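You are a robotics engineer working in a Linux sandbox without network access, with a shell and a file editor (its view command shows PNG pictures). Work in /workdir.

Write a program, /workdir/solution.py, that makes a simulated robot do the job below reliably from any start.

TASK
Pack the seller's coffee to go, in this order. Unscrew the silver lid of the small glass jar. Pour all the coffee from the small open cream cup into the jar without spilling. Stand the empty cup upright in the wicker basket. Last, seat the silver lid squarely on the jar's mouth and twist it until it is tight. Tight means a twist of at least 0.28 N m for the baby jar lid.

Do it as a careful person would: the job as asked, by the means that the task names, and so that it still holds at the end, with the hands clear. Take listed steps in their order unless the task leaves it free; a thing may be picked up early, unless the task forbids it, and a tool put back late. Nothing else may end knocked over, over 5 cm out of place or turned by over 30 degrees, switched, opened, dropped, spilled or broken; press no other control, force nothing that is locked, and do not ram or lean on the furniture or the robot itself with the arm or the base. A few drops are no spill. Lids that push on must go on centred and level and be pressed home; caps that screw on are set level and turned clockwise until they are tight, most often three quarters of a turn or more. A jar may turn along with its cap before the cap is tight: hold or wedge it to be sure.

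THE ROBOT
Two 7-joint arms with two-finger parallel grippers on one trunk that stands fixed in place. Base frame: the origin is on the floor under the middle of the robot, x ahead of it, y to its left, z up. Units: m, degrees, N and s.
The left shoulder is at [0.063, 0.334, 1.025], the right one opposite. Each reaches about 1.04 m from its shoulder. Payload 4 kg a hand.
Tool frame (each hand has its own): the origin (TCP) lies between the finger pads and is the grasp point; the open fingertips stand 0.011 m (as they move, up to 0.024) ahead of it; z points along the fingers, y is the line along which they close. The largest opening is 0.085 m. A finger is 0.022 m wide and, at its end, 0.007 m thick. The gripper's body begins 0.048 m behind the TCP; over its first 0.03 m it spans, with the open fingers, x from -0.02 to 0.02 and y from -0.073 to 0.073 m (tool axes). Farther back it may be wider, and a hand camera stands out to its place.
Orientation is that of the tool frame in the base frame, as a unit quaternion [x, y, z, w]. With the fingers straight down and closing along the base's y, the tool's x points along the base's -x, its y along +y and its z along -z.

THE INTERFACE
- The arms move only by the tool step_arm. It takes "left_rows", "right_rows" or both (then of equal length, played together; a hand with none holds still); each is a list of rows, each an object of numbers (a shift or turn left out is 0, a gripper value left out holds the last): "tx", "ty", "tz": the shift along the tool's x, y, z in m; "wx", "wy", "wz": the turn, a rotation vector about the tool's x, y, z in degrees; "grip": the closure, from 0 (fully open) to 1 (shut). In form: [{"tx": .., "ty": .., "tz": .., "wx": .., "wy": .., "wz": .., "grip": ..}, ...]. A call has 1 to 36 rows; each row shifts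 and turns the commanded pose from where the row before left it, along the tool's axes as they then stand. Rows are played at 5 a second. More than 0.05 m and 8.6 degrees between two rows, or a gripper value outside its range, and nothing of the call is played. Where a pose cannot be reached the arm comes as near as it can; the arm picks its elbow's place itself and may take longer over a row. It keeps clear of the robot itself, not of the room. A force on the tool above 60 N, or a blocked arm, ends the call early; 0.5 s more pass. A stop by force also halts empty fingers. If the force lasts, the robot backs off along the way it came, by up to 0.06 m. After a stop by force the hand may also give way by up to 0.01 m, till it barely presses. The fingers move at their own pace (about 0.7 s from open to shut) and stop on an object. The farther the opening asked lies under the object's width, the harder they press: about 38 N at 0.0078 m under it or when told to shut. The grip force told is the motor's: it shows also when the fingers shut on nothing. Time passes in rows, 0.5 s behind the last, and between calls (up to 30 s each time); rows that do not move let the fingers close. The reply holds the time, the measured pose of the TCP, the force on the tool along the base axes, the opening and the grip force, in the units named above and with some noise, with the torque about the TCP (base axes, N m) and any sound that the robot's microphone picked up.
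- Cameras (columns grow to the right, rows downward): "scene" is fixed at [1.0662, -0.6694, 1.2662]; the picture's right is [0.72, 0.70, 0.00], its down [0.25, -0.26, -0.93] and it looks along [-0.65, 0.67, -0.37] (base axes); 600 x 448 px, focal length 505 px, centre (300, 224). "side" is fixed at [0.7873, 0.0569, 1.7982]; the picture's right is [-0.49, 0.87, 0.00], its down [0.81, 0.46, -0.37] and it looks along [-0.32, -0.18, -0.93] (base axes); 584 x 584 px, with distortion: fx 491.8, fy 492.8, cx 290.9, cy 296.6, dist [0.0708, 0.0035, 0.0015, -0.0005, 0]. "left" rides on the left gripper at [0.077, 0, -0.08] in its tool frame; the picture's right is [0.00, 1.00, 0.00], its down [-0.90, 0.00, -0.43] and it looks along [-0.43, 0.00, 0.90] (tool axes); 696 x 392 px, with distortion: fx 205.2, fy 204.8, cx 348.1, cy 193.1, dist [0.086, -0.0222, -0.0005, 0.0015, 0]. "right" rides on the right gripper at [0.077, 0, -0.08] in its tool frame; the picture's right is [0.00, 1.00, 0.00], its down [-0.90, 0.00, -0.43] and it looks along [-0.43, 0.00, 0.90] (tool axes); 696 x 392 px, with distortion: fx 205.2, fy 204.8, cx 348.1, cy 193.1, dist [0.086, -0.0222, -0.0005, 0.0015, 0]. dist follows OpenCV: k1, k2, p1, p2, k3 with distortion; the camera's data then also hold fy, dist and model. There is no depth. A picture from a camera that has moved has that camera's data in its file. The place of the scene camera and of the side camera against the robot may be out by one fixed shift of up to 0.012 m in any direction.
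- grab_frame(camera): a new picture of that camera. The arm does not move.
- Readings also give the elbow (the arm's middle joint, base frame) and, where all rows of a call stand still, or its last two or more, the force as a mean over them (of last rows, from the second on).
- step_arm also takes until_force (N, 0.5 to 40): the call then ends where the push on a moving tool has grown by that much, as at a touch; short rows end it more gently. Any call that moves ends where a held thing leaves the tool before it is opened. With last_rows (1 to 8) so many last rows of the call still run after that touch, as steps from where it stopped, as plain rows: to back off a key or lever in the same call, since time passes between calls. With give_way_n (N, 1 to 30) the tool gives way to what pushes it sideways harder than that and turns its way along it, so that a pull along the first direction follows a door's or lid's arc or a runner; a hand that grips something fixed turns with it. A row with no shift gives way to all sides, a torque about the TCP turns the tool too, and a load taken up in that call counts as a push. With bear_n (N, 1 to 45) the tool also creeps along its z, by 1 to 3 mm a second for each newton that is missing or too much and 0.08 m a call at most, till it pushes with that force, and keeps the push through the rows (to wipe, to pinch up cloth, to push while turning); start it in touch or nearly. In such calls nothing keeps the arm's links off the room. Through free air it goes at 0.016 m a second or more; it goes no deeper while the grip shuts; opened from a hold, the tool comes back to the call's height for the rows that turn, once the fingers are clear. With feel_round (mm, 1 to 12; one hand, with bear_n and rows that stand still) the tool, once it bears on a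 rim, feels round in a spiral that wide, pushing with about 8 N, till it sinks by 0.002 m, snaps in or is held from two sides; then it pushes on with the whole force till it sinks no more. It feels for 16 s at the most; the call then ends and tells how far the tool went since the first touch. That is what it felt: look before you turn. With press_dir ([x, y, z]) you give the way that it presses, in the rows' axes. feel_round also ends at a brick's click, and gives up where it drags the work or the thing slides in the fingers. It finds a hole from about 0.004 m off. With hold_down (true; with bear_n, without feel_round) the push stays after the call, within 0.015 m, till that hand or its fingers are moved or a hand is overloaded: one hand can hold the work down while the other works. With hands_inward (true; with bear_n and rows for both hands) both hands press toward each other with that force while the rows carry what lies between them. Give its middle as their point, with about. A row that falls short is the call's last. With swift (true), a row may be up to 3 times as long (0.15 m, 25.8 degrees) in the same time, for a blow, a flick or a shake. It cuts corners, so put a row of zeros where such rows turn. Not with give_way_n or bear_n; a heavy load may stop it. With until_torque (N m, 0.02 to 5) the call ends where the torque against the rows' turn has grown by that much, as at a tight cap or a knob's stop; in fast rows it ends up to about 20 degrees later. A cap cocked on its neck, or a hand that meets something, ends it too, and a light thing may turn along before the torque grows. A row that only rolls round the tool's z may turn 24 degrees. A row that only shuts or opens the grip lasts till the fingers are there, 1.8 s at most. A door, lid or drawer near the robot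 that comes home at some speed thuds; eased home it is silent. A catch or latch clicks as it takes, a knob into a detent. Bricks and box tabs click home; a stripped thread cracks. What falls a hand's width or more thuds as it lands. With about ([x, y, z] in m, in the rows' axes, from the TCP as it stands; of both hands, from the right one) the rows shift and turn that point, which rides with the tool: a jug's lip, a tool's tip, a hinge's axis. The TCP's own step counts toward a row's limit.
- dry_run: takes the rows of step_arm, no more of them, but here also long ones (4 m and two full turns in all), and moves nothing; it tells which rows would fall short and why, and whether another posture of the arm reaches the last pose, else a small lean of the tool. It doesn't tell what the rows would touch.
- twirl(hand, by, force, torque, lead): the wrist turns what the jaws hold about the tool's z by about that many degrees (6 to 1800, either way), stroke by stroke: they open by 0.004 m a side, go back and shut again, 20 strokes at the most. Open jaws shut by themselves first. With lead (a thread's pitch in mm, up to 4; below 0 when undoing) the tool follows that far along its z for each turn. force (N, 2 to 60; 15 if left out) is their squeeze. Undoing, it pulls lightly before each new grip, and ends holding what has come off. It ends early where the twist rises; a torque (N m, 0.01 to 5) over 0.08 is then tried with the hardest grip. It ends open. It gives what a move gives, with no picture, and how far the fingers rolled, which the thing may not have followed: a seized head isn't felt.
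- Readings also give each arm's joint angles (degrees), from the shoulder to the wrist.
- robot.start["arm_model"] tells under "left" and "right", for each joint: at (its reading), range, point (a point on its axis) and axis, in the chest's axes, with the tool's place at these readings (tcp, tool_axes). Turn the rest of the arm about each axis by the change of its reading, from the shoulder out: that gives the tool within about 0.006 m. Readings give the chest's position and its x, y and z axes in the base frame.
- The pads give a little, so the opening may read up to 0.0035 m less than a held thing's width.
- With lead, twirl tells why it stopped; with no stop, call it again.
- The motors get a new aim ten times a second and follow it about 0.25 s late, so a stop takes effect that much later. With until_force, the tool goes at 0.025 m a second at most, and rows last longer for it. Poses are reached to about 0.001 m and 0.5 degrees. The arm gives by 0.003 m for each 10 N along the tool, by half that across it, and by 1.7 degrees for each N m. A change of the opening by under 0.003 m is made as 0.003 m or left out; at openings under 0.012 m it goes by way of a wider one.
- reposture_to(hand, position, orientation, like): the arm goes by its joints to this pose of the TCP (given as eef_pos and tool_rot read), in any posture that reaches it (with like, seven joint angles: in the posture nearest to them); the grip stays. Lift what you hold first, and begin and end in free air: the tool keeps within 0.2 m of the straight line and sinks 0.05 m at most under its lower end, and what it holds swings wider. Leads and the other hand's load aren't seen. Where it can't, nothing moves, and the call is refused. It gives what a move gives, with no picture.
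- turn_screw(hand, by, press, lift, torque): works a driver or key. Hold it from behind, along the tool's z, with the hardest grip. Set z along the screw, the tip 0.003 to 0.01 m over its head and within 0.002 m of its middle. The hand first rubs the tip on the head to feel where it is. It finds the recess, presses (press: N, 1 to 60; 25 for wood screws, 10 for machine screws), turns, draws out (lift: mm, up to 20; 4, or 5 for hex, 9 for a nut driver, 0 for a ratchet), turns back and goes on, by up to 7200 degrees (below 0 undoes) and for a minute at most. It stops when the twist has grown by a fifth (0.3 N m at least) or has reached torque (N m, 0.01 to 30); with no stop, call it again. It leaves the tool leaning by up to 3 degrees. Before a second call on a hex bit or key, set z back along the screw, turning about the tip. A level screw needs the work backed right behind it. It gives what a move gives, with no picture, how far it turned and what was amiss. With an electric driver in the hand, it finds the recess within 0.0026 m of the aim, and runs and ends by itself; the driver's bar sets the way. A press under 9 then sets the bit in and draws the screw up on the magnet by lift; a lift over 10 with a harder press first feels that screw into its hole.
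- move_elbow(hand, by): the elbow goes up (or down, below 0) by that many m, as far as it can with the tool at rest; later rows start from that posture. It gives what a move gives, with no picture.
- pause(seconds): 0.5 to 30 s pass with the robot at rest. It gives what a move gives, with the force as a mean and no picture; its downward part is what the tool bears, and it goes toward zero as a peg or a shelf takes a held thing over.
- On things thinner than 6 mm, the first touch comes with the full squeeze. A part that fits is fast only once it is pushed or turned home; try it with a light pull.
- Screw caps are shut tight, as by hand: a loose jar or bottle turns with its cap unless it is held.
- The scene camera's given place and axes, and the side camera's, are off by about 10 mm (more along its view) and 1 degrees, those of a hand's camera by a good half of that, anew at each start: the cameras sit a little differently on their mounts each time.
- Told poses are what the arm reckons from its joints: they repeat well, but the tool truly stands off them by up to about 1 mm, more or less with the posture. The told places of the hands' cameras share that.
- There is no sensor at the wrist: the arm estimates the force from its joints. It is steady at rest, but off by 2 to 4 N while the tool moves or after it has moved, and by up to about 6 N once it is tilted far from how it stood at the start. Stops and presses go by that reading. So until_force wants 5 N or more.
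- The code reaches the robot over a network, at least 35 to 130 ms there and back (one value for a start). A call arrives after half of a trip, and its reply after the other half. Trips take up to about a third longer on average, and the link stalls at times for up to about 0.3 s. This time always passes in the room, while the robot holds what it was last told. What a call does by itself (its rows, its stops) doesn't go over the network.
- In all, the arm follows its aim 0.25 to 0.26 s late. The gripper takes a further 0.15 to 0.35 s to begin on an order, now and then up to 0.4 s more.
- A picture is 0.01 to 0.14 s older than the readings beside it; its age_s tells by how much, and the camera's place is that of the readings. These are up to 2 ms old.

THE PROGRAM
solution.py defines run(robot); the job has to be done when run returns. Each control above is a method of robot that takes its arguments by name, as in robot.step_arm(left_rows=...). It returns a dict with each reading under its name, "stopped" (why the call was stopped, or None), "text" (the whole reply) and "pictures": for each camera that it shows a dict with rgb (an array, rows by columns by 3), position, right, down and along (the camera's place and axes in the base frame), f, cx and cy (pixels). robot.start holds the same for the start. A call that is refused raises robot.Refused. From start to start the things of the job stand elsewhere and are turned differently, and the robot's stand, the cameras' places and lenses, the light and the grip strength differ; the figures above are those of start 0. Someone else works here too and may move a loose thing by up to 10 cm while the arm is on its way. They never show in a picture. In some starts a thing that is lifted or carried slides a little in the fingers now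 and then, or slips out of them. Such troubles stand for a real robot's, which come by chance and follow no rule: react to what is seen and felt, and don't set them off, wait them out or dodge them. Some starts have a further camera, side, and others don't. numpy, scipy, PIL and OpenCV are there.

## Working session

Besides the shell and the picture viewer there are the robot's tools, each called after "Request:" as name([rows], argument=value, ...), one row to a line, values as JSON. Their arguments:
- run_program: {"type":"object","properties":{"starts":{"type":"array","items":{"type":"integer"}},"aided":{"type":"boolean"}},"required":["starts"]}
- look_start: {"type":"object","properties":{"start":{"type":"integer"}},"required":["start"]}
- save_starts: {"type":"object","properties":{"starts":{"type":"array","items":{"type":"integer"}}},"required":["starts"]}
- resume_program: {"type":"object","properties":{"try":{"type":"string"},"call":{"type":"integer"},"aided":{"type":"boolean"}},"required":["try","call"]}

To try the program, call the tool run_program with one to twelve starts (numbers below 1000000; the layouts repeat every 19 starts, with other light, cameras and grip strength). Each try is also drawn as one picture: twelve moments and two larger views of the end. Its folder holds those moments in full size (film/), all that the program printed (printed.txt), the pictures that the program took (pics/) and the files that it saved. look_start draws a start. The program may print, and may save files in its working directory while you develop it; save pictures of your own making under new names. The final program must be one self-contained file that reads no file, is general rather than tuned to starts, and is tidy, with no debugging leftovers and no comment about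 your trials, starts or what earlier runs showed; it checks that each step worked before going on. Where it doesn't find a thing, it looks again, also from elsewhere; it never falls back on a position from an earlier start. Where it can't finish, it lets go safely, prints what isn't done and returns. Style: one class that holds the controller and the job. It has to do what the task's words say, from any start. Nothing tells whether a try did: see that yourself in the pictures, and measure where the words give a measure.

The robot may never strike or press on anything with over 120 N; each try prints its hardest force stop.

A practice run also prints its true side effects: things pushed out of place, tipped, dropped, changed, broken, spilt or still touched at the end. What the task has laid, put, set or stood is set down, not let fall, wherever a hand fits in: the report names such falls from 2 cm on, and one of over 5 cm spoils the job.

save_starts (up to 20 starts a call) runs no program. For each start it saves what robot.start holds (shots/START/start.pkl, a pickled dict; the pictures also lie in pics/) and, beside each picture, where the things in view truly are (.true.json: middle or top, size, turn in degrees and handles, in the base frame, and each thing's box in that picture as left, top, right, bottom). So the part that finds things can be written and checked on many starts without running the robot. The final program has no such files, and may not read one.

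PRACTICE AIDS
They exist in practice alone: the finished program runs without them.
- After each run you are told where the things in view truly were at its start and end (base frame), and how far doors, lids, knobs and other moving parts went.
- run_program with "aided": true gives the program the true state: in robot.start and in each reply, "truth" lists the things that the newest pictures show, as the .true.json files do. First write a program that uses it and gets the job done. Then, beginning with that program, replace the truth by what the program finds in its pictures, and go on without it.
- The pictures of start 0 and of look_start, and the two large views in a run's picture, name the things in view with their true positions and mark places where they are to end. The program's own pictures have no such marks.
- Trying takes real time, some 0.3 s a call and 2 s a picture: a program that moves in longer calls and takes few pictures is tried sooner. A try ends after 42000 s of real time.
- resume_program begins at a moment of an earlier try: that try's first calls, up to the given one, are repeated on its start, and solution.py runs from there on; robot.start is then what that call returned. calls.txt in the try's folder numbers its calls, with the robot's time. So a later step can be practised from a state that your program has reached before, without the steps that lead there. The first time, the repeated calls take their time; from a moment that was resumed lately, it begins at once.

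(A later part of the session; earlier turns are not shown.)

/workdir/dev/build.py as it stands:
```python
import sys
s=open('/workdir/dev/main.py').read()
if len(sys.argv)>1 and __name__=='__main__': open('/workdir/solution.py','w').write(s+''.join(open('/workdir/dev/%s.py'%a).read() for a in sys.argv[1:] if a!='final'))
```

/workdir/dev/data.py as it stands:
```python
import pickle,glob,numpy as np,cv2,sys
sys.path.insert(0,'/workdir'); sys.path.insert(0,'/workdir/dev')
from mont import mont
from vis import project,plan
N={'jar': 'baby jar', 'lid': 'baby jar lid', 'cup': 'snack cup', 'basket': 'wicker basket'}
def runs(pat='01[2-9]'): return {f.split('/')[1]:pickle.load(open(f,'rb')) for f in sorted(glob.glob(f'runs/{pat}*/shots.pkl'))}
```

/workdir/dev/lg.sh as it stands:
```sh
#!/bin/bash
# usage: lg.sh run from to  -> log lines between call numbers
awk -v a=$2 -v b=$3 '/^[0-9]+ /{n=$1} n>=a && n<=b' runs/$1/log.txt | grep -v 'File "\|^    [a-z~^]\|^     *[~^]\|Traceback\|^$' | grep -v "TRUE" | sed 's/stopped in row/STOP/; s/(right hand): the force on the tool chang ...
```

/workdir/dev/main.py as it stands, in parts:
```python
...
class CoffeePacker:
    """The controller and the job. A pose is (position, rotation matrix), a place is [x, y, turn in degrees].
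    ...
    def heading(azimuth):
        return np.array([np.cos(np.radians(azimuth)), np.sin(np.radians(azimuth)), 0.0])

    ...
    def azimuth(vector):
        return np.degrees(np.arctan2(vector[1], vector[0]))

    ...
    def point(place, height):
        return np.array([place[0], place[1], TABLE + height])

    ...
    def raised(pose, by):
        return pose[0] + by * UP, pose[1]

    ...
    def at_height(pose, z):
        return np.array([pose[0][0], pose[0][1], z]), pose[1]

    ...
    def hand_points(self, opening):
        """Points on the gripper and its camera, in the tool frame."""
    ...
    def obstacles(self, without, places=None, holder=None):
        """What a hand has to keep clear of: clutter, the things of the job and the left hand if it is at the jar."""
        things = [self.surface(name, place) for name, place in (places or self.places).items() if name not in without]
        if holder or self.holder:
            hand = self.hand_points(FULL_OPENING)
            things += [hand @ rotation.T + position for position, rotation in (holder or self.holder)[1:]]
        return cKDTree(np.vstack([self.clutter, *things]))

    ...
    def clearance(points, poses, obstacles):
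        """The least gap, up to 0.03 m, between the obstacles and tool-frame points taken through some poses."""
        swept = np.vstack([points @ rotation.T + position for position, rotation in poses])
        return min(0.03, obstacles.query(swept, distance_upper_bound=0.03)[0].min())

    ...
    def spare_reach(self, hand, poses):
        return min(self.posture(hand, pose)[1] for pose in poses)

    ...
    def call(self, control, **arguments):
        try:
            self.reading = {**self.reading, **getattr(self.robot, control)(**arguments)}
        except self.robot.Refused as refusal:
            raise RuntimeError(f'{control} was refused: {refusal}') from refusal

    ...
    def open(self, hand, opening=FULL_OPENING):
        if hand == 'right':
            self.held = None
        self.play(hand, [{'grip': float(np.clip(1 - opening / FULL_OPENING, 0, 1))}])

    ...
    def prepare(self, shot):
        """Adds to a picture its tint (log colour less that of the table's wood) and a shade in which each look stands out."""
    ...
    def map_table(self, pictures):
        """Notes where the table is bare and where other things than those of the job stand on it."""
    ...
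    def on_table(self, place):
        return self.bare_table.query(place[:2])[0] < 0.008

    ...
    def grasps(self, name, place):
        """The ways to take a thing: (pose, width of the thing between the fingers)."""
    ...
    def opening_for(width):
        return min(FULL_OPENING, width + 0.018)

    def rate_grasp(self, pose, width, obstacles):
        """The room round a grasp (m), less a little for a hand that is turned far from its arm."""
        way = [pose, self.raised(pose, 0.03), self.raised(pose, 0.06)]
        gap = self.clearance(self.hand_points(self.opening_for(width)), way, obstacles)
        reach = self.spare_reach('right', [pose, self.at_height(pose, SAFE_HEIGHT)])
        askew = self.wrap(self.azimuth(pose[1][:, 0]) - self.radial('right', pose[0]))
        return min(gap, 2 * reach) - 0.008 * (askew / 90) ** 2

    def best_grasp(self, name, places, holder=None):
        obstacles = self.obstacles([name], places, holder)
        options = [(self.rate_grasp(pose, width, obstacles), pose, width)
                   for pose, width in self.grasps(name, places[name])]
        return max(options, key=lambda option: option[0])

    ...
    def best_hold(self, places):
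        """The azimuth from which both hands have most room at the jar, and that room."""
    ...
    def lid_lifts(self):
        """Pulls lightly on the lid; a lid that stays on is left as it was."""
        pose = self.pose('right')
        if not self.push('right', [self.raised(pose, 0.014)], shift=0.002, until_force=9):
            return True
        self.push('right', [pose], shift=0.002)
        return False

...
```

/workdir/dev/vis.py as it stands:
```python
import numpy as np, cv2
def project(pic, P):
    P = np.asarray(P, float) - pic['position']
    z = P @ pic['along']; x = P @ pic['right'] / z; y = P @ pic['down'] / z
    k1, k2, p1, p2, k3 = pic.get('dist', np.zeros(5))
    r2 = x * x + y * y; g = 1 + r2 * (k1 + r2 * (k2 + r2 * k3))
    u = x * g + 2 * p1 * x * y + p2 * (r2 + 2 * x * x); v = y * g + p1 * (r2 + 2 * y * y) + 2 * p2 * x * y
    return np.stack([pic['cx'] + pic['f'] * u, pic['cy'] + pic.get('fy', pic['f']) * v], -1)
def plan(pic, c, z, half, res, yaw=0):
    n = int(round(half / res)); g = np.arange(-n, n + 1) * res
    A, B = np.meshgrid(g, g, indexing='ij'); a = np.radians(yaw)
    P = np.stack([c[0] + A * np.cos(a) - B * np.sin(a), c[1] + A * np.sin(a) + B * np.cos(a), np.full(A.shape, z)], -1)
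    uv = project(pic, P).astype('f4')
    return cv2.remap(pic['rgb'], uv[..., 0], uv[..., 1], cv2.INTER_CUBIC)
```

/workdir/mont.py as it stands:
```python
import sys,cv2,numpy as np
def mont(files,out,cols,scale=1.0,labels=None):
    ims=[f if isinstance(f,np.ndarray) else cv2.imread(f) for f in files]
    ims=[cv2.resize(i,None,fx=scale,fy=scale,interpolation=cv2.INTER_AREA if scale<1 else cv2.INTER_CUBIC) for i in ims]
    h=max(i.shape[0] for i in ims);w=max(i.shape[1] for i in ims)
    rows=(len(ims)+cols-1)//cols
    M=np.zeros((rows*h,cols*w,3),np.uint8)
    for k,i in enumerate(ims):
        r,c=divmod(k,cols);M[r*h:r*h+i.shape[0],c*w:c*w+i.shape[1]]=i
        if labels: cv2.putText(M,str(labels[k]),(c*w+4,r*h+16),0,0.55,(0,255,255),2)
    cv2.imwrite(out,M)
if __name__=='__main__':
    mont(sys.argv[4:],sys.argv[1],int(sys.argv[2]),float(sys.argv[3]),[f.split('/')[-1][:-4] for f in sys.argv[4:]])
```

Request:
run_program(starts=[70,71,72,73,74,75,76,77])

```text
start 70: the program ran to its end; ended at 358 s after 192 calls; force stops 0; side effects: none; picture: runs/018_start70/film.png
truly, at the start (base frame, m): baby jar middle [0.63, -0.05, 0.831], turned 180.0 degrees; snack cup middle [0.552, -0.369, 0.826], turned -37.0 degrees; wicker basket top [0.566, 0.19, 0.807], turned 1.0 degrees; wicker basket middle [0.566, 0.19, 0.841], turned 1.0 degrees
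truly, at the end (base frame, m): baby jar middle [0.628, -0.049, 0.831], turned -176.0 degrees; snack cup middle [0.566, 0.191, 0.833], turned 1.0 degrees; wicker basket top [0.566, 0.19, 0.807], turned 1.0 degrees; baby jar lid middle [0.628, -0.049, 0.858], turned -132.0 degrees; pepper-labeled shaker flap middle [0.766, -0.078, 0.865], turned to -0.0 degrees (shut 0.0, open 120.0); salt-labeled shaker flap middle [0.77, -0.167, 0.865], turned to -0.0 degrees (shut 0.0, open 120.0); pepper-labeled shaker top middle [0.79, -0.08, 0.858], turned 175.0 degrees; pepper-labeled shaker middle [0.79, -0.08, 0.83], turned 175.0 degrees; kitchen scale tare button middle [0.764, 0.03, 0.819], slid to -0.0 (shut 0.0, open 0.002); salt-labeled shaker top middle [0.79, -0.165, 0.858], turned -176.0 degrees; salt-labeled shaker middle [0.79, -0.165, 0.83], turned -176.0 degrees; wicker basket middle [0.566, 0.19, 0.841], turned 1.0 degrees; scale power switch middle [0.764, 0.152, 0.822], slid to 0.0 (shut 0.0, open 0.008); kitchen scale middle [0.85, 0.085, 0.809], turned -90.0 degrees; serving bowl middle [0.81, -0.315, 0.83], turned 180.0 degrees; coin middle [0.76, 0.25, 0.801], turned 180.0 degrees
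truly, parts that move: salt-labeled shaker flap turns from 0 (shut) to 120 (open) degrees: -0 at the start, -0 to -0 on the way, -0 at the end; pepper-labeled shaker flap turns from 0 (shut) to 120 (open) degrees: -0 at the start, -0 to -0 on the way, -0 at the end; kitchen scale tare button slides from 0 (shut) to 2 (open) mm: -0 at the start, -0 to -0 on the way, -0 at the end; scale power switch slides from 0 (shut) to 8 (open) mm: 0 at the start, 0 to 0 on the way, 0 at the end; dial turns from 0 (shut) to 355 (open) degrees: 0 at the start, 0 to 0 on the way, 0 at the end
137 shut_jar>seat_lid the right tool went since the first touch: [-0.002, -0.0009, -0.0088] / stopped in row 4 (right hand): it sank
turn 280
The coffee is packed.
t=357 192 l1/1 l2/0 c1/1 c0/0 c0/1 c1/1 l3/1 l3/1 l3/1

start 71: the program ran to its end; ended at 348 s after 191 calls; force stops 0; side effects: none; picture: runs/018_start71/film.png
truly, at the start (base frame, m): baby jar middle [0.63, -0.1, 0.831], turned 180.0 degrees; snack cup middle [0.621, -0.404, 0.826], turned 98.0 degrees; wicker basket top [0.6, 0.17, 0.807], turned -90.0 degrees; wicker basket middle [0.6, 0.17, 0.841], turned -90.0 degrees; baby jar lid middle [0.63, -0.1, 0.858], turned 180.0 degrees; scale power switch middle [0.764, 0.102, 0.822], slid to 0.0 (shut 0.0, open 0.008); kitchen scale tare button middle [0.764, -0.02, 0.819], slid to -0.0 (shut 0.0, open 0.002); pepper-labeled shaker flap middle [0.766, -0.128, 0.865], turned to -0.0 degrees (shut 0.0, open 120.0)
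truly, at the end (base frame, m): baby jar middle [0.628, -0.1, 0.831], turned -175.0 degrees; snack cup middle [0.607, 0.179, 0.833], turned 133.0 degrees; wicker basket top [0.6, 0.17, 0.807], turned -90.0 degrees; baby jar lid middle [0.628, -0.1, 0.858], turned -109.0 degrees; pepper-labeled shaker flap middle [0.766, -0.128, 0.865], turned to -0.0 degrees (shut 0.0, open 120.0); salt-labeled shaker flap middle [0.77, -0.216, 0.865], turned to -0.0 degrees (shut 0.0, open 120.0); pepper-labeled shaker top middle [0.79, -0.13, 0.858], turned 175.0 degrees; pepper-labeled shaker middle [0.79, -0.13, 0.83], turned 175.0 degrees; kitchen scale tare button middle [0.764, -0.02, 0.819], slid to -0.0 (shut 0.0, open 0.002); salt-labeled shaker top middle [0.79, -0.215, 0.858], turned -176.0 degrees; salt-labeled shaker middle [0.79, -0.215, 0.83], turned -176.0 degrees; scale power switch middle [0.764, 0.102, 0.822], slid to 0.0 (shut 0.0, open 0.008); wicker basket middle [0.6, 0.17, 0.841], turned -90.0 degrees; kitchen scale middle [0.85, 0.035, 0.809], turned -90.0 degrees; serving bowl middle [0.81, -0.365, 0.83], turned 180.0 degrees; coin middle [0.76, 0.2, 0.801], turned -180.0 degrees
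truly, parts that move: scale power switch slides from 0 (shut) to 8 (open) mm: 0 at the start, 0 to 0 on the way, 0 at the end; kitchen scale tare button slides from 0 (shut) to 2 (open) mm: -0 at the start, -0 to -0 on the way, -0 at the end; pepper-labeled shaker flap turns from 0 (shut) to 120 (open) degrees: -0 at the start, -0 to -0 on the way, -0 at the end; salt-labeled shaker flap turns from 0 (shut) to 120 (open) degrees: -0 at the start, -0 to -0 on the way, -0 at the end; dial turns from 0 (shut) to 355 (open) degrees: 0 at the start, 0 to 0 on the way, 0 at the end
turn 280
The coffee is packed.
t=348 191 l1/1 l3/2 c1/1 c1/3 c1/1 c1/2 l1/2 l2/0 l2/0

start 72: the program ran to its end; ended at 397 s after 219 calls; force stops 0; side effects: none; picture: runs/018_start72/film.png
truly, at the start (base frame, m): baby jar middle [0.63, -0.05, 0.831], turned 180.0 degrees; snack cup middle [0.634, -0.126, 0.826], turned 6.0 degrees; wicker basket top [0.581, 0.245, 0.807], turned -83.0 degrees; baby jar lid middle [0.63, -0.05, 0.858], turned 180.0 degrees; wicker basket middle [0.581, 0.245, 0.841], turned -83.0 degrees; salt-labeled shaker flap middle [0.77, -0.167, 0.865], turned to -0.0 degrees (shut 0.0, open 120.0); pepper-labeled shaker flap middle [0.766, -0.078, 0.865], turned to -0.0 degrees (shut 0.0, open 120.0); salt-labeled shaker top middle [0.79, -0.165, 0.858], turned -176.0 degrees
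truly, at the end (base frame, m): baby jar middle [0.625, 0.011, 0.831], turned -81.0 degrees; snack cup middle [0.584, 0.247, 0.833], turned 37.0 degrees; wicker basket top [0.581, 0.245, 0.807], turned -83.0 degrees; baby jar lid middle [0.625, 0.011, 0.858], turned -31.0 degrees; pepper-labeled shaker flap middle [0.766, -0.078, 0.865], turned to -0.0 degrees (shut 0.0, open 120.0); kitchen scale tare button middle [0.764, 0.03, 0.819], slid to -0.0 (shut 0.0, open 0.002); pepper-labeled shaker top middle [0.79, -0.08, 0.858], turned 175.0 degrees; pepper-labeled shaker middle [0.79, -0.08, 0.83], turned 175.0 degrees; salt-labeled shaker flap middle [0.77, -0.167, 0.865], turned to -0.0 degrees (shut 0.0, open 120.0); scale power switch middle [0.764, 0.152, 0.822], slid to 0.0 (shut 0.0, open 0.008); salt-labeled shaker top middle [0.79, -0.165, 0.858], turned -176.0 degrees; wicker basket middle [0.581, 0.245, 0.841], turned -83.0 degrees; salt-labeled shaker middle [0.79, -0.165, 0.83], turned -176.0 degrees; kitchen scale middle [0.85, 0.085, 0.809], turned -90.0 degrees; coin middle [0.76, 0.25, 0.801], turned 180.0 degrees; coin middle [0.76, 0.295, 0.801], turned -110.0 degrees
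truly, parts that move: salt-labeled shaker flap turns from 0 (shut) to 120 (open) degrees: -0 at the start, -0 to -0 on the way, -0 at the end; pepper-labeled shaker flap turns from 0 (shut) to 120 (open) degrees: -0 at the start, -0 to -0 on the way, -0 at the end; kitchen scale tare button slides from 0 (shut) to 2 (open) mm: -0 at the start, -0 to -0 on the way, -0 at the end; scale power switch slides from 0 (shut) to 8 (open) mm: 0 at the start, 0 to 0 on the way, 0 at the end; dial turns from 0 (shut) to 355 (open) degrees: 0 at the start, 0 to 0 on the way, 0 at the end
30 unscrew>make_room>glide right hand out of reach, approached as far as the arm can: row 7 (row 7: joint 4 at its end (1 is at the shoul
Trouble: the right hand fell short of its goal.
  at call 30
31 let_go>let_go>rise right hand out of reach, approached as far as the arm can: row 2 (row 2: joint 4 at its end (1 is at the shoul
turn 280
The coffee is packed.
t=397 219 j0/0 j0/0 l1/2 l2/1 c1/0 c1/1 c1/1 c2/10 l1/2 l1/1 l1/2

start 73: the program ran to its end; ended at 348 s after 191 calls; force stops 0; side effects: none; picture: runs/018_start73/film.png
truly, at the start (base frame, m): baby jar middle [0.63, -0.15, 0.831], turned 180.0 degrees; snack cup middle [0.554, -0.418, 0.826], turned -93.0 degrees; wicker basket top [0.551, 0.328, 0.807], turned -99.0 degrees; baby jar lid middle [0.63, -0.15, 0.858], turned 180.0 degrees
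truly, at the end (base frame, m): baby jar middle [0.628, -0.149, 0.831], turned -175.0 degrees; snack cup middle [0.552, 0.33, 0.833], turned -6.0 degrees; wicker basket top [0.551, 0.328, 0.807], turned -99.0 degrees; baby jar lid middle [0.628, -0.149, 0.858], turned -110.0 degrees; pepper-labeled shaker flap middle [0.766, -0.178, 0.865], turned to -0.0 degrees (shut 0.0, open 120.0); salt-labeled shaker flap middle [0.77, -0.267, 0.865], turned to -0.0 degrees (shut 0.0, open 120.0); pepper-labeled shaker top middle [0.79, -0.18, 0.858], turned 175.0 degrees; pepper-labeled shaker middle [0.79, -0.18, 0.83], turned 175.0 degrees; kitchen scale tare button middle [0.764, -0.07, 0.819], slid to -0.0 (shut 0.0, open 0.002); salt-labeled shaker top middle [0.79, -0.265, 0.858], turned -176.0 degrees; salt-labeled shaker middle [0.79, -0.265, 0.83], turned -176.0 degrees; scale power switch middle [0.764, 0.052, 0.822], slid to 0.0 (shut 0.0, open 0.008); kitchen scale middle [0.85, -0.015, 0.809], turned -90.0 degrees; serving bowl middle [0.81, -0.415, 0.83], turned 180.0 degrees; coin middle [0.76, 0.15, 0.801], turned 180.0 degrees; dial middle [0.99, -0.17, 0.848], turned to 0.0 degrees (shut 0.0, open 355.0)
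truly, parts that move: salt-labeled shaker flap turns from 0 (shut) to 120 (open) degrees: -0 at the start, -0 to -0 on the way, -0 at the end; pepper-labeled shaker flap turns from 0 (shut) to 120 (open) degrees: -0 at the start, -0 to -0 on the way, -0 at the end; kitchen scale tare button slides from 0 (shut) to 2 (open) mm: -0 at the start, -0 to -0 on the way, -0 at the end; scale power switch slides from 0 (shut) to 8 (open) mm: 0 at the start, 0 to 0 on the way, 0 at the end; dial turns from 0 (shut) to 355 (open) degrees: 0 at the start, 0 to 0 on the way, 0 at the end
turn 280
The coffee is packed.
t=348 191 l1/0 l1/1 c0/1 c1/1 c1/1 c1/1 l1/2 l2/0 l1/1

start 74: the program ran to its end; ended at 352 s after 190 calls; force stops 0; side effects: none; picture: runs/018_start74/film.png
truly, at the start (base frame, m): baby jar middle [0.63, -0.15, 0.831], turned 180.0 degrees; snack cup middle [0.573, -0.385, 0.826], turned 49.0 degrees; wicker basket top [0.586, 0.099, 0.807], turned 102.0 degrees; wicker basket middle [0.586, 0.099, 0.841], turned 102.0 degrees; baby jar lid middle [0.63, -0.15, 0.858], turned 180.0 degrees; scale power switch middle [0.764, 0.052, 0.822], slid to 0.0 (shut 0.0, open 0.008); coin middle [0.76, 0.15, 0.801], turned 180.0 degrees; kitchen scale tare button middle [0.764, -0.07, 0.819], slid to -0.0 (shut 0.0, open 0.002)
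truly, at the end (base frame, m): baby jar middle [0.628, -0.15, 0.831], turned -176.0 degrees; snack cup middle [0.593, 0.109, 0.833], turned 144.0 degrees; wicker basket top [0.586, 0.099, 0.807], turned 102.0 degrees; baby jar lid middle [0.628, -0.15, 0.858], turned -130.0 degrees; pepper-labeled shaker flap middle [0.766, -0.178, 0.865], turned to -0.0 degrees (shut 0.0, open 120.0); salt-labeled shaker flap middle [0.77, -0.267, 0.865], turned to -0.0 degrees (shut 0.0, open 120.0); pepper-labeled shaker top middle [0.79, -0.18, 0.858], turned 175.0 degrees; pepper-labeled shaker middle [0.79, -0.18, 0.83], turned 175.0 degrees; kitchen scale tare button middle [0.764, -0.07, 0.819], slid to -0.0 (shut 0.0, open 0.002); salt-labeled shaker top middle [0.79, -0.265, 0.858], turned -176.0 degrees; salt-labeled shaker middle [0.79, -0.265, 0.83], turned -176.0 degrees; wicker basket middle [0.586, 0.099, 0.841], turned 102.0 degrees; scale power switch middle [0.764, 0.052, 0.822], slid to 0.0 (shut 0.0, open 0.008); kitchen scale middle [0.85, -0.015, 0.809], turned -90.0 degrees; serving bowl middle [0.81, -0.415, 0.83], turned 180.0 degrees; coin middle [0.76, 0.15, 0.801], turned 180.0 degrees
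truly, parts that move: scale power switch slides from 0 (shut) to 8 (open) mm: 0 at the start, 0 to 0 on the way, 0 at the end; kitchen scale tare button slides from 0 (shut) to 2 (open) mm: -0 at the start, -0 to -0 on the way, -0 at the end; salt-labeled shaker flap turns from 0 (shut) to 120 (open) degrees: -0 at the start, -0 to -0 on the way, -0 at the end; pepper-labeled shaker flap turns from 0 (shut) to 120 (open) degrees: -0 at the start, -0 to -0 on the way, -0 at the end; dial turns from 0 (shut) to 355 (open) degrees: 0 at the start, 0 to 0 on the way, 0 at the end
turn 272
The coffee is packed.
t=351 190 l2/1 l2/3 c1/1 c1/1 c1/1 c2/0 l1/2 l2/1 l1/2

start 75: the program ran to its end; ended at 373 s after 200 calls; force stops 0; side effects: none; picture: runs/018_start75/film.png
truly, at the start (base frame, m): baby jar middle [0.68, -0.05, 0.831], turned 180.0 degrees; snack cup middle [0.717, -0.236, 0.826], turned -143.0 degrees; wicker basket top [0.619, 0.305, 0.807], turned -112.0 degrees; wicker basket middle [0.619, 0.305, 0.841], turned -112.0 degrees
truly, at the end (base frame, m): baby jar middle [0.68, -0.051, 0.831], turned -179.0 degrees; snack cup middle [0.613, 0.294, 0.833], turned -116.0 degrees; wicker basket top [0.619, 0.305, 0.807], turned -112.0 degrees; baby jar lid middle [0.68, -0.051, 0.858], turned -130.0 degrees; pepper-labeled shaker flap middle [0.816, -0.078, 0.865], turned to -0.0 degrees (shut 0.0, open 120.0); salt-labeled shaker flap middle [0.82, -0.166, 0.865], turned to -0.0 degrees (shut 0.0, open 120.0); pepper-labeled shaker top middle [0.84, -0.08, 0.858], turned 175.0 degrees; pepper-labeled shaker middle [0.84, -0.08, 0.83], turned 175.0 degrees; kitchen scale tare button middle [0.814, 0.03, 0.819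], slid to -0.0 (shut 0.0, open 0.002); salt-labeled shaker top middle [0.84, -0.165, 0.858], turned -176.0 degrees; salt-labeled shaker middle [0.84, -0.165, 0.83], turned -176.0 degrees; scale power switch middle [0.814, 0.152, 0.822], slid to 0.0 (shut 0.0, open 0.008); kitchen scale middle [0.9, 0.085, 0.809], turned -90.0 degrees; serving bowl middle [0.86, -0.315, 0.83], turned 180.0 degrees; coin middle [0.81, 0.25, 0.801], turned -180.0 degrees; wicker basket middle [0.619, 0.305, 0.841], turned -112.0 degrees
truly, parts that move: salt-labeled shaker flap turns from 0 (shut) to 120 (open) degrees: -0 at the start, -0 to -0 on the way, -0 at the end; pepper-labeled shaker flap turns from 0 (shut) to 120 (open) degrees: -0 at the start, -0 to -0 on the way, -0 at the end; kitchen scale tare button slides from 0 (shut) to 2 (open) mm: -0 at the start, -0 to -0 on the way, -0 at the end; scale power switch slides from 0 (shut) to 8 (open) mm: 0 at the start, 0 to 0 on the way, 0 at the end; dial turns from 0 (shut) to 355 (open) degrees: 0 at the start, 0 to 0 on the way, 0 at the end
turn 280
The coffee is packed.
t=373 200 l1/2 l1/0 c2/6 c1/6 c3/3 c4/5 l1/1 l1/1 l2/1

start 76: the program ran to its end; ended at 344 s after 192 calls; force stops 0; side effects: none; picture: runs/018_start76/film.png
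truly, at the start (base frame, m): baby jar middle [0.63, -0.15, 0.831], turned 180.0 degrees; snack cup middle [0.696, -0.38, 0.826], turned 164.0 degrees; wicker basket top [0.549, 0.137, 0.807], turned -104.0 degrees; wicker basket middle [0.549, 0.137, 0.841], turned -104.0 degrees; baby jar lid middle [0.63, -0.15, 0.858], turned 180.0 degrees; scale power switch middle [0.764, 0.052, 0.822], slid to 0.0 (shut 0.0, open 0.008)
truly, at the end (base frame, m): baby jar middle [0.629, -0.147, 0.831], turned -178.0 degrees; snack cup middle [0.551, 0.139, 0.833], turned -151.0 degrees; wicker basket top [0.549, 0.137, 0.807], turned -104.0 degrees; baby jar lid middle [0.629, -0.147, 0.858], turned -129.0 degrees; pepper-labeled shaker flap middle [0.766, -0.178, 0.865], turned to -0.0 degrees (shut 0.0, open 120.0); salt-labeled shaker flap middle [0.77, -0.266, 0.865], turned to -0.0 degrees (shut 0.0, open 120.0); pepper-labeled shaker top middle [0.79, -0.18, 0.858], turned 175.0 degrees; pepper-labeled shaker middle [0.79, -0.18, 0.83], turned 175.0 degrees; kitchen scale tare button middle [0.764, -0.07, 0.819], slid to -0.0 (shut 0.0, open 0.002); salt-labeled shaker top middle [0.79, -0.265, 0.858], turned -176.0 degrees; salt-labeled shaker middle [0.79, -0.265, 0.83], turned -176.0 degrees; scale power switch middle [0.764, 0.052, 0.822], slid to 0.0 (shut 0.0, open 0.008); wicker basket middle [0.549, 0.137, 0.841], turned -104.0 degrees; kitchen scale middle [0.85, -0.015, 0.809], turned -90.0 degrees; serving bowl middle [0.81, -0.415, 0.83], turned 180.0 degrees; coin middle [0.76, 0.15, 0.801], turned -180.0 degrees
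truly, parts that move: scale power switch slides from 0 (shut) to 8 (open) mm: 0 at the start, 0 to 0 on the way, 0 at the end; salt-labeled shaker flap turns from 0 (shut) to 120 (open) degrees: -0 at the start, -0 to -0 on the way, -0 at the end; pepper-labeled shaker flap turns from 0 (shut) to 120 (open) degrees: -0 at the start, -0 to -0 on the way, -0 at the end; kitchen scale tare button slides from 0 (shut) to 2 (open) mm: -0 at the start, -0 to -0 on the way, -0 at the end; dial turns from 0 (shut) to 355 (open) degrees: 0 at the start, 0 to 0 on the way, 0 at the end
137 shut_jar>seat_lid the right tool went since the first touch: [0.0007, 0.0004, -0.0093] / stopped in row 4 (right hand): it sank 
turn 280
The coffee is packed.
t=344 192 l1/1 l2/1 c0/0 c1/1 c1/1 c2/5 l1/1 l2/2 l2/2

start 77: the program ran to its end; ended at 390 s after 204 calls; force stops 0; side effects: none; picture: runs/018_start77/film.png
truly, at the start (base frame, m): baby jar middle [0.63, -0.1, 0.831], turned 180.0 degrees; snack cup middle [0.533, -0.411, 0.826], turned 49.0 degrees; wicker basket top [0.547, 0.383, 0.807], turned -178.0 degrees
truly, at the end (base frame, m): baby jar middle [0.627, -0.1, 0.831], turned -175.0 degrees; snack cup middle [0.56, 0.397, 0.833], turned 131.0 degrees; wicker basket top [0.547, 0.383, 0.807], turned -178.0 degrees; baby jar lid middle [0.627, -0.1, 0.858], turned -111.0 degrees; pepper-labeled shaker flap middle [0.766, -0.128, 0.865], turned to -0.0 degrees (shut 0.0, open 120.0); salt-labeled shaker flap middle [0.77, -0.217, 0.865], turned to -0.0 degrees (shut 0.0, open 120.0); pepper-labeled shaker top middle [0.79, -0.13, 0.858], turned 175.0 degrees; pepper-labeled shaker middle [0.79, -0.13, 0.83], turned 175.0 degrees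; kitchen scale tare button middle [0.764, -0.02, 0.819], slid to -0.0 (shut 0.0, open 0.002); salt-labeled shaker top middle [0.79, -0.215, 0.858], turned -176.0 degrees; salt-labeled shaker middle [0.79, -0.215, 0.83], turned -176.0 degrees; scale power switch middle [0.764, 0.102, 0.822], slid to 0.0 (shut 0.0, open 0.008); kitchen scale middle [0.85, 0.035, 0.809], turned -90.0 degrees; serving bowl middle [0.81, -0.365, 0.83], turned 180.0 degrees; coin middle [0.76, 0.2, 0.801], turned 180.0 degrees; dial middle [0.99, -0.12, 0.848], turned to 0.0 degrees (shut 0.0, open 355.0)
truly, parts that move: salt-labeled shaker flap turns from 0 (shut) to 120 (open) degrees: -0 at the start, -0 to -0 on the way, -0 at the end; pepper-labeled shaker flap turns from 0 (shut) to 120 (open) degrees: -0 at the start, -0 to -0 on the way, -0 at the end; kitchen scale tare button slides from 0 (shut) to 2 (open) mm: -0 at the start, -0 to -0 on the way, -0 at the end; scale power switch slides from 0 (shut) to 8 (open) mm: 0 at the start, 0 to 0 on the way, 0 at the end; dial turns from 0 (shut) to 355 (open) degrees: 0 at the start, 0 to 0 on the way, 0 at the end; spray bottle trigger turns from 0 (shut) to 20 (open) degrees: -0 at the start, -0 to -0 on the way, -0 at the end
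149 shut_jar>seat_lid the right tool went since the first touch: [0.0008, -0.0015, -0.0086] / stopped in row 4 (right hand): it sank
turn 280
The coffee is packed.
t=390 204 l1/0 l1/0 c0/0 c4/3 c3/5 c5/6 l2/0 l9/2 l9/1
```

```bash
cd /workdir && dev/lg.sh 018_start72 17 50 260 | grep -v "^     see"
```

```text
18 52.2 survey>find>travel r [0.5991, -0.1366, 0.9635] q [20, 24, 1, 98, -2, 32, 2] F [-2.3, 0.4, 0.5] w 0.0851 0.0 
20 59.5 unscrew>make_room>take>travel r [0.63, -0.05, 0.95] q [42, 64, 3, 28, 32, 103, -111] F [1.4, 1.8, -0.9] w 0.0851 0.0 
21 60.2 unscrew>make_room>take>open r [0.6298, -0.0501, 0.9502] q [42, 64, 3, 28, 32, 103, -111] F [1.3, 1.7, -1.0] w 0.0851 0.0 
23 62.8 unscrew>make_room>take r [0.6291, -0.0494, 0.9025] q [43, 65, 3, 35, 32, 96, -115] F [-0.7, 2.0, -1.2] w 0.0851 0.1 
25 64.2 unscrew>make_room>take r [0.6298, -0.0498, 0.8831] q [43, 66, 3, 36, 31, 94, -117] F [-1.5, 0.9, 0.5] w 0.0851 0.1 
27 66.7 unscrew>make_room>take r [0.6293, -0.0505, 0.8379] q [42, 69, 1, 39, 33, 90, -120] F [-1.5, -0.1, 0.6] w 0.0851 0.1 
28 68.6 unscrew>make_room>take>shut_on r [0.6293, -0.0504, 0.838] q [42, 69, 1, 39, 33, 90, -120] F [-1.5, -0.2, 0.7] w 0.0637 39.7 
29 70.0 unscrew>make_room>take>glide r [0.6296, -0.0496, 0.8501] q [42, 68, 2, 38, 32, 92, -119] F [-2.0, -0.6, -2.7] w 0.0637 39.1 
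30 72.0 unscrew>make_room>glide r [0.6281, 0.0103, 0.8501] q [46, 84, 5, 2, 30, 110, -111] F [-0.7, -0.6, -2.4] w 0.0637 39.8 right hand out of reach, approached as far as the arm can: row 7 (row 7: joint 4 at its end (1 is at the shoulder); short by 0.007 m a
RuntimeError: the right hand fell short of its goal
31 76.9 let_go>let_go>rise r [0.6263, 0.0085, 0.8908] q [46, 81, 13, 1, 24, 113, -108] F [-0.3, 2.7, -3.0] w 0.0637 39.9 right hand out of reach, approached as far as the arm can: row 2 (row 2: joint 4 at its end (1 is at the shoulder); short by 0.009 m and 0.
   in hand jar 31 [0. 0. 0.] tilt 0.0
32 82.5 let_go>let_go>put_aside>glide r [0.6264, 0.0077, 0.8912] q [19, 38, -17, 99, 55, 10, -50] F [-0.8, -0.5, 0.1] w 0.0637 39.8 
33 83.8 let_go>let_go>put_aside>glide r [0.6259, 0.0091, 0.8726] q [25, 39, -8, 100, 57, 5, -54] F [-0.4, 0.2, 1.8] w 0.0637 39.6 
   in hand jar 33 [0. 0. 0.] tilt 0.0
34 85.0 let_go>let_go>put_aside>put r [0.6268, 0.0083, 0.8577] q [26, 41, -7, 100, 57, 3, -54] F [-0.9, -1.3, 0.6] w 0.0637 39.4 
35 88.6 let_go>let_go>put_aside>put r [0.6269, 0.0083, 0.838] q [32, 42, 2, 101, 55, -2, -56] F [-3.1, -1.1, 0.8] w 0.0637 39.7 STOP 15 
36 89.8 let_go>let_go>put_aside>put>open r [0.6269, 0.0083, 0.838] q [32, 42, 2, 101, 55, -2, -56] F [-2.7, -0.8, 0.5] w 0.0791 0.0 
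37 91.5 let_go>let_go>put_aside>put r [0.6263, 0.0078, 0.8883] q [21, 38, -15, 99, 55, 10, -50] F [-1.3, 0.4, 2.3] w 0.0791 0.0 
38 92.6 let_go>let_go>put_aside>put>rise r [0.6254, 0.0079, 0.9494] q [12, 35, -28, 95, 48, 21, -40] F [-0.1, -0.7, 3.6] w 0.0791 0.0 
39 94.0 let_go>let_go>open r [0.6255, 0.0079, 0.9495] q [12, 35, -28, 95, 48, 21, -40] F [-0.3, -0.6, 3.6] w 0.0851 0.1 
40 94.8 let_go>let_go>open r [0.6254, 0.0079, 0.9494] q [12, 35, -28, 95, 48, 21, -40] F [-0.2, -0.5, 3.6] w 0.0851 0.1 
41 95.9 look_round>travel r [0.5972, -0.0099, 0.9634] q [8, 36, -38, 86, 35, 42, -26] F [0.8, 0.4, 2.9] w 0.0851 0.1 
44 97.7 look_round>find>travel r [0.6005, -0.1379, 0.9648] q [-5, 29, -36, 97, 31, 36, -25] F [-0.4, 0.3, 1.6] w 0.0851 0.1 
46 100.8 look_round>find>travel r [0.5563, 0.2217, 1.0749] q [36, 49, -41, 38, 35, 74, -12] F [2.1, -0.6, 3.0] w 0.0851 0.1 
48 103.5 unscrew>hold_jar>travel r [0.6273, 0.0086, 0.9495] q [23, 58, -30, 35, 25, 91, -50] F [0.1, 1.1, 0.0] w 0.0851 0.1 
50 110.8 unscrew>hold_jar>travel l [0.4897, 0.0339, 0.9696] q [59, 31, 0, 137, -53, -62, 10] F [1.3, -2.0, 0.6] w 0.0851 0.1 
```

View /workdir/runs/018_start72/film.png

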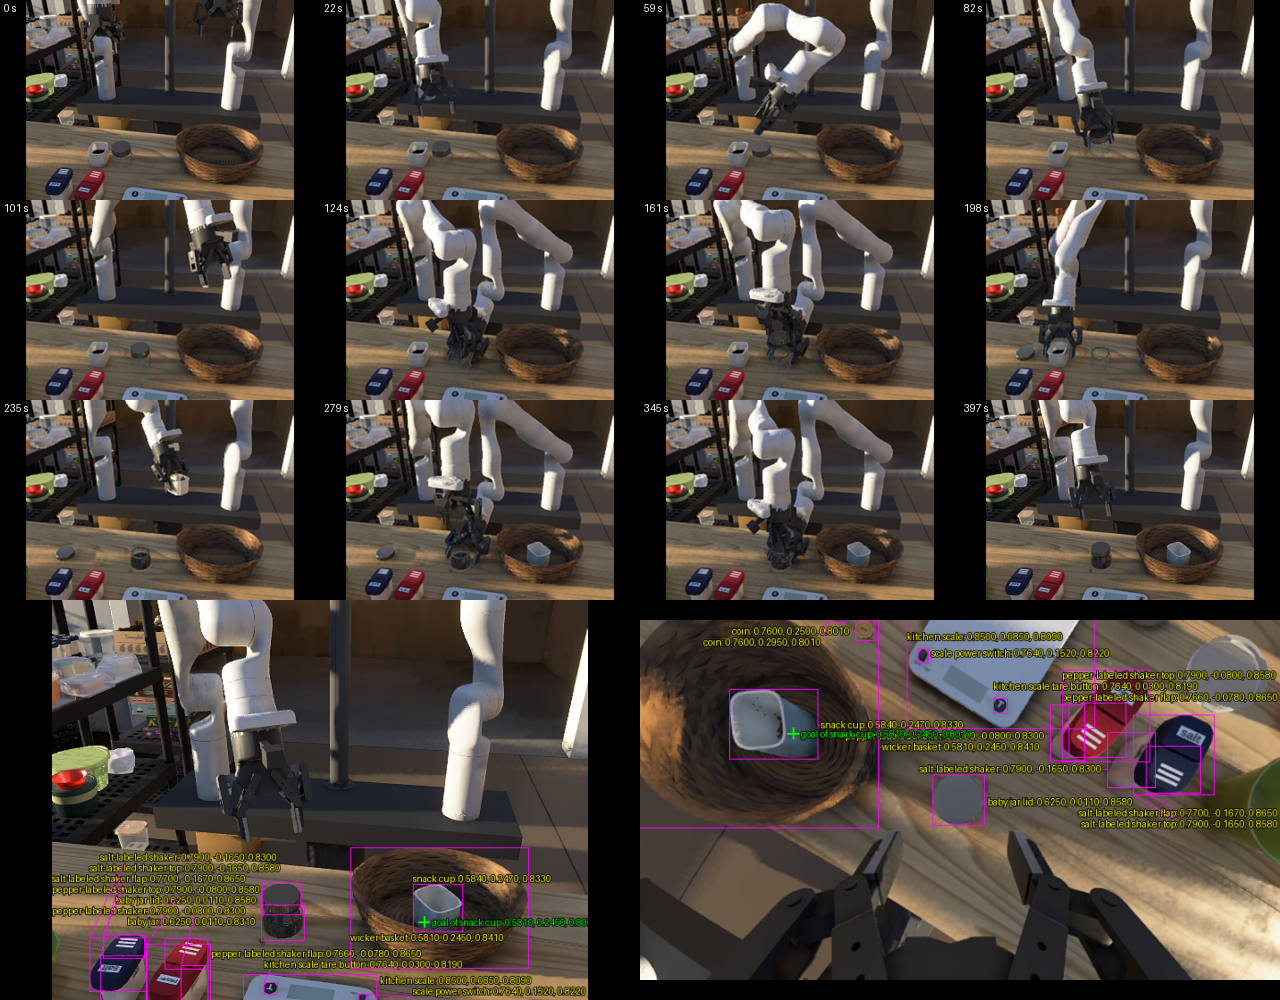

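```bash
cd /workdir && cat > dev/pl.py <<'EOF'
from data import *
import main, time
class Rb: start={}
def state(run, n=None):
    sh=pickle.load(open(f'runs/{run}/shots.pkl','rb'))
    a=main.CoffeePacker(Rb)
    i=next(i for i,s in enumerate(sh) if not s['tag'].startswith('survey'))
    s=sh[i]; a.wood=s['wood']; a.mount=s['mount']; a.places=dict(s['places']); a.reading=s['state']
    views=[x for x in sh[:i] if x['tag']=='survey>snap']
    a.map_table([a.prepare(x['pic']) for x in views[-6:]])
    return a,sh
EOF
cat > /tmp/t.py <<'EOF'
import sys; sys.path.insert(0,'/workdir/dev')
from pl import *
a,sh=state('018_start72')
print(a.places, len(a.clutter))
ob=a.obstacles(['jar'])
for pose,w in a.grasps('jar',a.places['jar']):
    way=[pose,a.raised(pose,.03),a.raised(pose,.06)]
    print('%.0f'%a.azimuth(pose[1][:,0]),'%.4f'%a.rate_grasp(pose,w,ob),'gap %.4f'%a.clearance(a.hand_points(a.opening_for(w)),way,ob),'reach %.3f'%a.spare_reach('right',[pose,a.at_height(pose,.95)]))
jar=a.places['jar']
for d in (0.03,0.045,0.07):
    o=[]
    for di in range(0,360,30):
        pl=jar+d*a.heading(di); t=time.time()
        P={**a.places,'jar':pl}
        o.append('%d:%s %.0f/%.0f/%.0f'%(di,'T' if a.on_table(pl) else '-',ob.query(a.point(pl,.04))[0]*1e3,a.best_hold(P)[0]*1e3,a.best_grasp('cup',P)[0]*1e3))
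    print(d,*o,sep='  ')
print(time.time()-t)
EOF
python3 /tmp/t.py
```

```text
{'jar': array([ 0.6295223 , -0.05024478,  0.        ]), 'cup': array([ 0.63306576, -0.12688527,  6.09450002]), 'basket': array([ 0.58048889,  0.24763794, 98.26765819])} 4629
-73 0.0163 gap 0.0262 reach 0.022
-53 0.0040 gap 0.0103 reach 0.068
-33 -0.0004 gap 0.0032 reach 0.107
-13 -0.0007 gap 0.0009 reach 0.101
7 0.0010 gap 0.0014 reach 0.083
27 0.0018 gap 0.0018 reach 0.076
47 0.0010 gap 0.0013 reach 0.083
67 0.0030 gap 0.0046 reach 0.101
87 0.0007 gap 0.0043 reach 0.107
107 -0.0021 gap 0.0042 reach 0.068
127 -0.0073 gap 0.0026 reach 0.022
0.03  0:- 49/2/15  30:- 63/11/24  60:- 74/18/24  90:- 79/26/24  120:- 77/23/24  150:- 67/15/24  180:- 53/7/23  210:- 38/5/10  240:- 25/4/4  270:- 19/2/9  300:- 22/2/0  330:- 34/1/2
0.045  0:- 53/2/13  30:- 73/19/24  60:- 87/27/30  90:T 94/22/27  120:- 90/21/24  150:- 77/24/24  180:T 59/11/23  210:- 36/7/1  240:- 14/6/1  270:- 4/2/4  300:- 10/2/1  330:T 30/1/2
0.07  0:T 52/-0/27  30:T 53/-13/30  60:T 76/7/30  90:T 102/15/30  120:T 107/12/30  150:- 97/17/24  180:- 72/29/24  210:- 41/10/1  240:- 7/6/1  270:- 12/6/1  300:- 3/1/2  330:T 35/1/9
0.03725409507751465
```

```bash
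cd /workdir && cat > /tmp/t.py <<'EOF'
import sys; sys.path.insert(0,'/workdir/dev')
from pl import *
for k,sh in runs('018').items():
    s=next(s for s in sh if not s['tag'].startswith('survey'))
    c=[s['places']['cup'] for s in sh if s['held']=='cup'][0]
    print(k,{n:np.round(p,3).tolist() for n,p in s['places'].items()},np.round(c,3))
EOF
python3 /tmp/t.py; dev/lg.sh 018_start77 76 152 200 | grep -v "^     see" | sed 's/ F \[.*\] w/ w/' | cut -c1-150
```

```text
018_start70 {'jar': [0.631, -0.05, 0.0], 'cup': [0.552, -0.369, 142.644], 'basket': [0.565, 0.192, -179.916]} [  0.552  -0.369 142.496]
018_start71 {'jar': [0.631, -0.101, 0.0], 'cup': [0.621, -0.405, 97.887], 'basket': [0.599, 0.173, 90.638]} [ 0.621 -0.405 97.77 ]
018_start72 {'jar': [0.63, -0.05, 0.0], 'cup': [0.633, -0.127, 6.095], 'basket': [0.58, 0.248, 98.268]} [ 0.633 -0.126  6.257]
018_start73 {'jar': [0.63, -0.15, 0.0], 'cup': [0.553, -0.418, 86.673], 'basket': [0.551, 0.329, 82.939]} [ 0.553 -0.418 87.021]
018_start74 {'jar': [0.631, -0.15, 0.0], 'cup': [0.573, -0.385, 48.73], 'basket': [0.584, 0.101, 100.553]} [ 0.573 -0.385 49.2  ]
018_start75 {'jar': [0.681, -0.051, 0.0], 'cup': [0.717, -0.237, 37.23], 'basket': [0.618, 0.304, 70.331]} [ 0.717 -0.237 37.561]
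018_start76 {'jar': [0.631, -0.15, 0.0], 'cup': [0.697, -0.38, 164.367], 'basket': [0.549, 0.138, 75.292]} [  0.697  -0.38  164.31 ]
018_start77 {'jar': [0.63, -0.1, 0.0], 'cup': [0.532, -0.411, 48.821], 'basket': [0.546, 0.384, -3.717]} [ 0.532 -0.411 48.656]
76 164.6 pour>take>shut_on r [0.5325, -0.4111, 0.83] q [11, 34, 4, 128, 108, 27, -153] w 0.0621 30.5 
78 168.6 pour>take>glide r [0.5327, -0.4115, 0.9146] q [12, 21, 5, 124, 75, 27, -115] w 0.0621 30.6 
   in hand cup 79 [-0.1 -0.3 -0.1] tilt 0.1
80 175.0 pour>glide r [0.5096, -0.0742, 0.9209] q [44, 32, -10, 103, 57, 54, -118] w 0.0621 30.4 
82 176.7 pour>glide r [0.5438, -0.0929, 0.9133] q [40, 34, -8, 101, 58, 51, -115] w 0.0621 30.1 
   in hand cup 84 [-2.2  0.1  2.9] tilt 3.2
85 178.7 pour>glide r [0.5887, -0.1164, 0.9065] q [38, 36, -6, 100, 64, 48, -117] w 0.0621 30.1 
86 186.5 pour r [0.6374, -0.1075, 0.9227] q [44, 57, -9, 100, 101, 83, -17] w 0.0621 29.8 
87 189.6 pour r [0.6372, -0.1078, 0.9226] q [44, 57, -9, 100, 101, 83, -17] w 0.0621 30.1 
88 195.9 pour r [0.588, -0.1168, 0.9066] q [38, 36, -6, 100, 63, 48, -115] w 0.0621 30.4 
89 198.5 pour>glide r [0.4999, -0.0693, 0.9261] q [48, 32, -8, 104, 59, 56, -121] w 0.0621 29.5 
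   in hand cup 90 [-1.3  0.4  3. ] tilt 5.2
92 199.5 stow_cup>find>travel>rise r [0.5002, -0.0703, 0.9503] q [47, 30, -9, 102, 56, 58, -118] w 0.0621 29.6 
93 204.1 stow_cup>find>travel>glide r [0.4311, 0.213, 0.9882] q [32, 32, -35, 99, 65, 20, -56] w 0.0621 30.1 
95 208.5 stow_cup>glide r [0.5621, 0.3976, 0.9699] q [51, 64, -35, 35, 57, 50, -40] w 0.0621 29.7 
   in hand cup 96 [-1.4  0.1  4.3] tilt 6.5
97 211.0 stow_cup>glide r [0.5614, 0.3973, 0.9393] q [51, 64, -32, 40, 59, 44, -46] w 0.0621 29.7 
98 215.5 stow_cup>put r [0.5609, 0.3964, 0.8611] q [51, 68, -28, 46, 65, 36, -54] w 0.0621 29.2 
99 219.1 stow_cup>put r [0.5619, 0.3974, 0.8412] q [52, 70, -26, 46, 66, 34, -57] w 0.0621 29.9 STOP 14 
100 220.2 stow_cup>put>open r [0.5613, 0.397, 0.8412] q [52, 69, -26, 47, 66, 34, -57] w 0.0777 0.1 
101 221.8 stow_cup>put r [0.5616, 0.3964, 0.8906] q [51, 66, -29, 45, 62, 38, -52] w 0.0777 0.1 
102 223.0 stow_cup>put>rise r [0.5616, 0.3976, 0.9498] q [51, 64, -32, 40, 58, 45, -44] w 0.0777 0.1 
103 226.9 stow_cup>find>travel r [0.4649, -0.3598, 1.1368] q [-5, -6, 1, 100, -3, 60, 7] w 0.0777 0.2 
105 230.0 stow_cup>find>travel r [0.5653, -0.1406, 1.1352] q [16, 15, -14, 79, 18, 65, -34] w 0.0777 0.0 
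107 232.3 stow_cup>find>travel r [0.5065, 0.1284, 1.1341] q [43, 32, -19, 54, 26, 76, -40] w 0.0777 0.0 
109 236.6 stow_cup>find>travel r [0.467, -0.3592, 1.1103] q [-1, -5, 6, 105, -3, 54, 8] w 0.0777 0.0 
111 242.8 stow_cup>find>travel r [0.5662, -0.1417, 1.1115] q [20, 15, -9, 83, 16, 61, -34] w 0.0777 0.0 
113 248.1 stow_cup>find>travel r [0.5057, 0.1277, 1.1115] q [44, 31, -17, 59, 25, 71, -40] w 0.0777 0.1 
115 254.8 shut_jar>find>travel r [0.5946, -0.2436, 0.9625] q [-2, 21, -14, 103, 11, 30, -9] w 0.0777 0.0 
117 257.1 shut_jar>find>travel r [0.5944, -0.1155, 0.9637] q [9, 26, -19, 96, 15, 34, -12] w 0.0777 0.1 
120 259.3 shut_jar>hold_jar>travel r [0.627, -0.0989, 0.9498] q [18, 47, -9, 54, 7, 80, -36] w 0.0777 0.0 
122 266.4 shut_jar>hold_jar>travel l [0.4898, -0.0759, 0.9707] q [67, 37, 0, 119, -68, -59, 25] w 0.0847 0.1 
123 267.2 shut_jar>hold_jar>open l [0.49, -0.0758, 0.9706] q [67, 37, 0, 119, -68, -59, 25] w 0.0847 0.1 
125 269.0 shut_jar>hold_jar l [0.5556, -0.0874, 0.8508] q [62, 56, 2, 111, -55, -61, 11] w 0.0847 0.0 
127 272.7 shut_jar>hold_jar l [0.6249, -0.0992, 0.8261] q [56, 61, 4, 100, -51, -55, 13] w 0.0847 0.0 
129 274.6 shut_jar>hold_jar>shut_on l [0.6246, -0.0994, 0.8263] q [56, 61, 4, 100, -51, -55, 13] w 0.0635 30.9 
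131 276.9 shut_jar>take>travel r [0.6294, -0.2391, 0.9505] q [5, 41, -9, 65, 6, 75, -24] w 0.0777 0.1 
132 278.4 shut_jar>take>open r [0.6294, -0.239, 0.9506] q [5, 41, -9, 65, 6, 75, -24] w 0.0777 0.1 
134 281.7 shut_jar>take r [0.6292, -0.2414, 0.8861] q [4, 44, -10, 71, 8, 65, -25] w 0.0777 0.0 
136 283.5 shut_jar>take r [0.6302, -0.2409, 0.856] q [4, 46, -9, 73, 8, 61, -25] w 0.0777 0.2 
138 285.6 shut_jar>take r [0.6296, -0.2403, 0.8218] q [4, 49, -9, 75, 8, 57, -25] w 0.0777 0.0 
139 287.6 shut_jar>take>shut_on r [0.6297, -0.2403, 0.8221] q [4, 49, -9, 75, 8, 57, -25] w 0.0571 31.3 
141 290.9 shut_jar>take>glide r [0.6297, -0.2401, 0.9071] q [4, 43, -9, 69, 7, 68, -24] w 0.0571 30.5 
   in hand lid 142 [ 1.8  1.1 -1.3] tilt 0.2
143 293.9 shut_jar>seat_lid>glide r [0.6256, -0.0991, 0.9069] q [15, 49, -18, 59, 14, 74, 0] w 0.0571 29.6 
   in hand lid 144 [ 1.3  0.7 -8.7] tilt 1.6
145 295.4 shut_jar>seat_lid>glide r [0.6266, -0.0996, 0.8855] q [15, 51, -17, 58, 14, 74, 0] w 0.0571 29.3 
   in hand lid 146 [ 1.1  0.9 -8.8] tilt 1.3
147 296.8 shut_jar>seat_lid>glide r [0.6263, -0.0996, 0.8799] q [15, 51, -17, 59, 14, 73, 0] w 0.0571 29.9 
148 299.0 shut_jar>seat_lid r [0.6269, -0.0995, 0.8778] q [15, 52, -17, 59, 14, 72, -1] w 0.0571 29.3 STOP 8 
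149 303.7 shut_jar>seat_lid r [0.6271, -0.1007, 0.8693] q [15, 52, -17, 60, 14, 72, 0] w 0.0571 29.6 the right tool went since the first touch: [0.000
150 304.9 shut_jar>tighten>tighten>regrip_lid>open r [0.6271, -0.1007, 0.8691] q [15, 52, -17, 60, 14, 72, 0] w 0.0719 0.0 
151 305.8 shut_jar>tighten>tighten>regrip_lid r [0.6279, -0.1, 0.8746] q [14, 51, -17, 61, 14, 70, 0] w 0.0719 0.2 
152 307.5 shut_jar>tighten>tighten>regrip_lid>shut_on r [0.6282, -0.1002, 0.8751] q [14, 51, -17, 61, 14, 70, 0] w 0.0571 30.6 
```

```bash
cd /workdir && cat > dev/exp.py <<'EOF'

def run(robot):
    a = CoffeePacker(robot)
    def show(tag):
        r = a.reading; print(tag, r['right_eef_pos'], r['right_contact_force'], r['right_ft_torque'][2], r['left_ft_torque'][2], r['right_grip_width'], r.get('stopped'))
    show('start')
    print(a.lid_lifts()); show('lift')
    a.call('pause', seconds=0.5)
    print([ (t['name'], t['centre'], t['yaw'], t['tilt']) for t in a.reading.get('truth') or [] if 'baby' in t['name'] and 'yaw' in t])
EOF
python3 dev/build.py exp; sed -n 76,80p runs/017_start69/calls.txt | cut -c1-150
```

```text
76 166.1 s step_arm
77 167.9 s step_arm
78 169.9 s step_arm
79 173.3 s step_arm
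80 175.8 s step_arm
```

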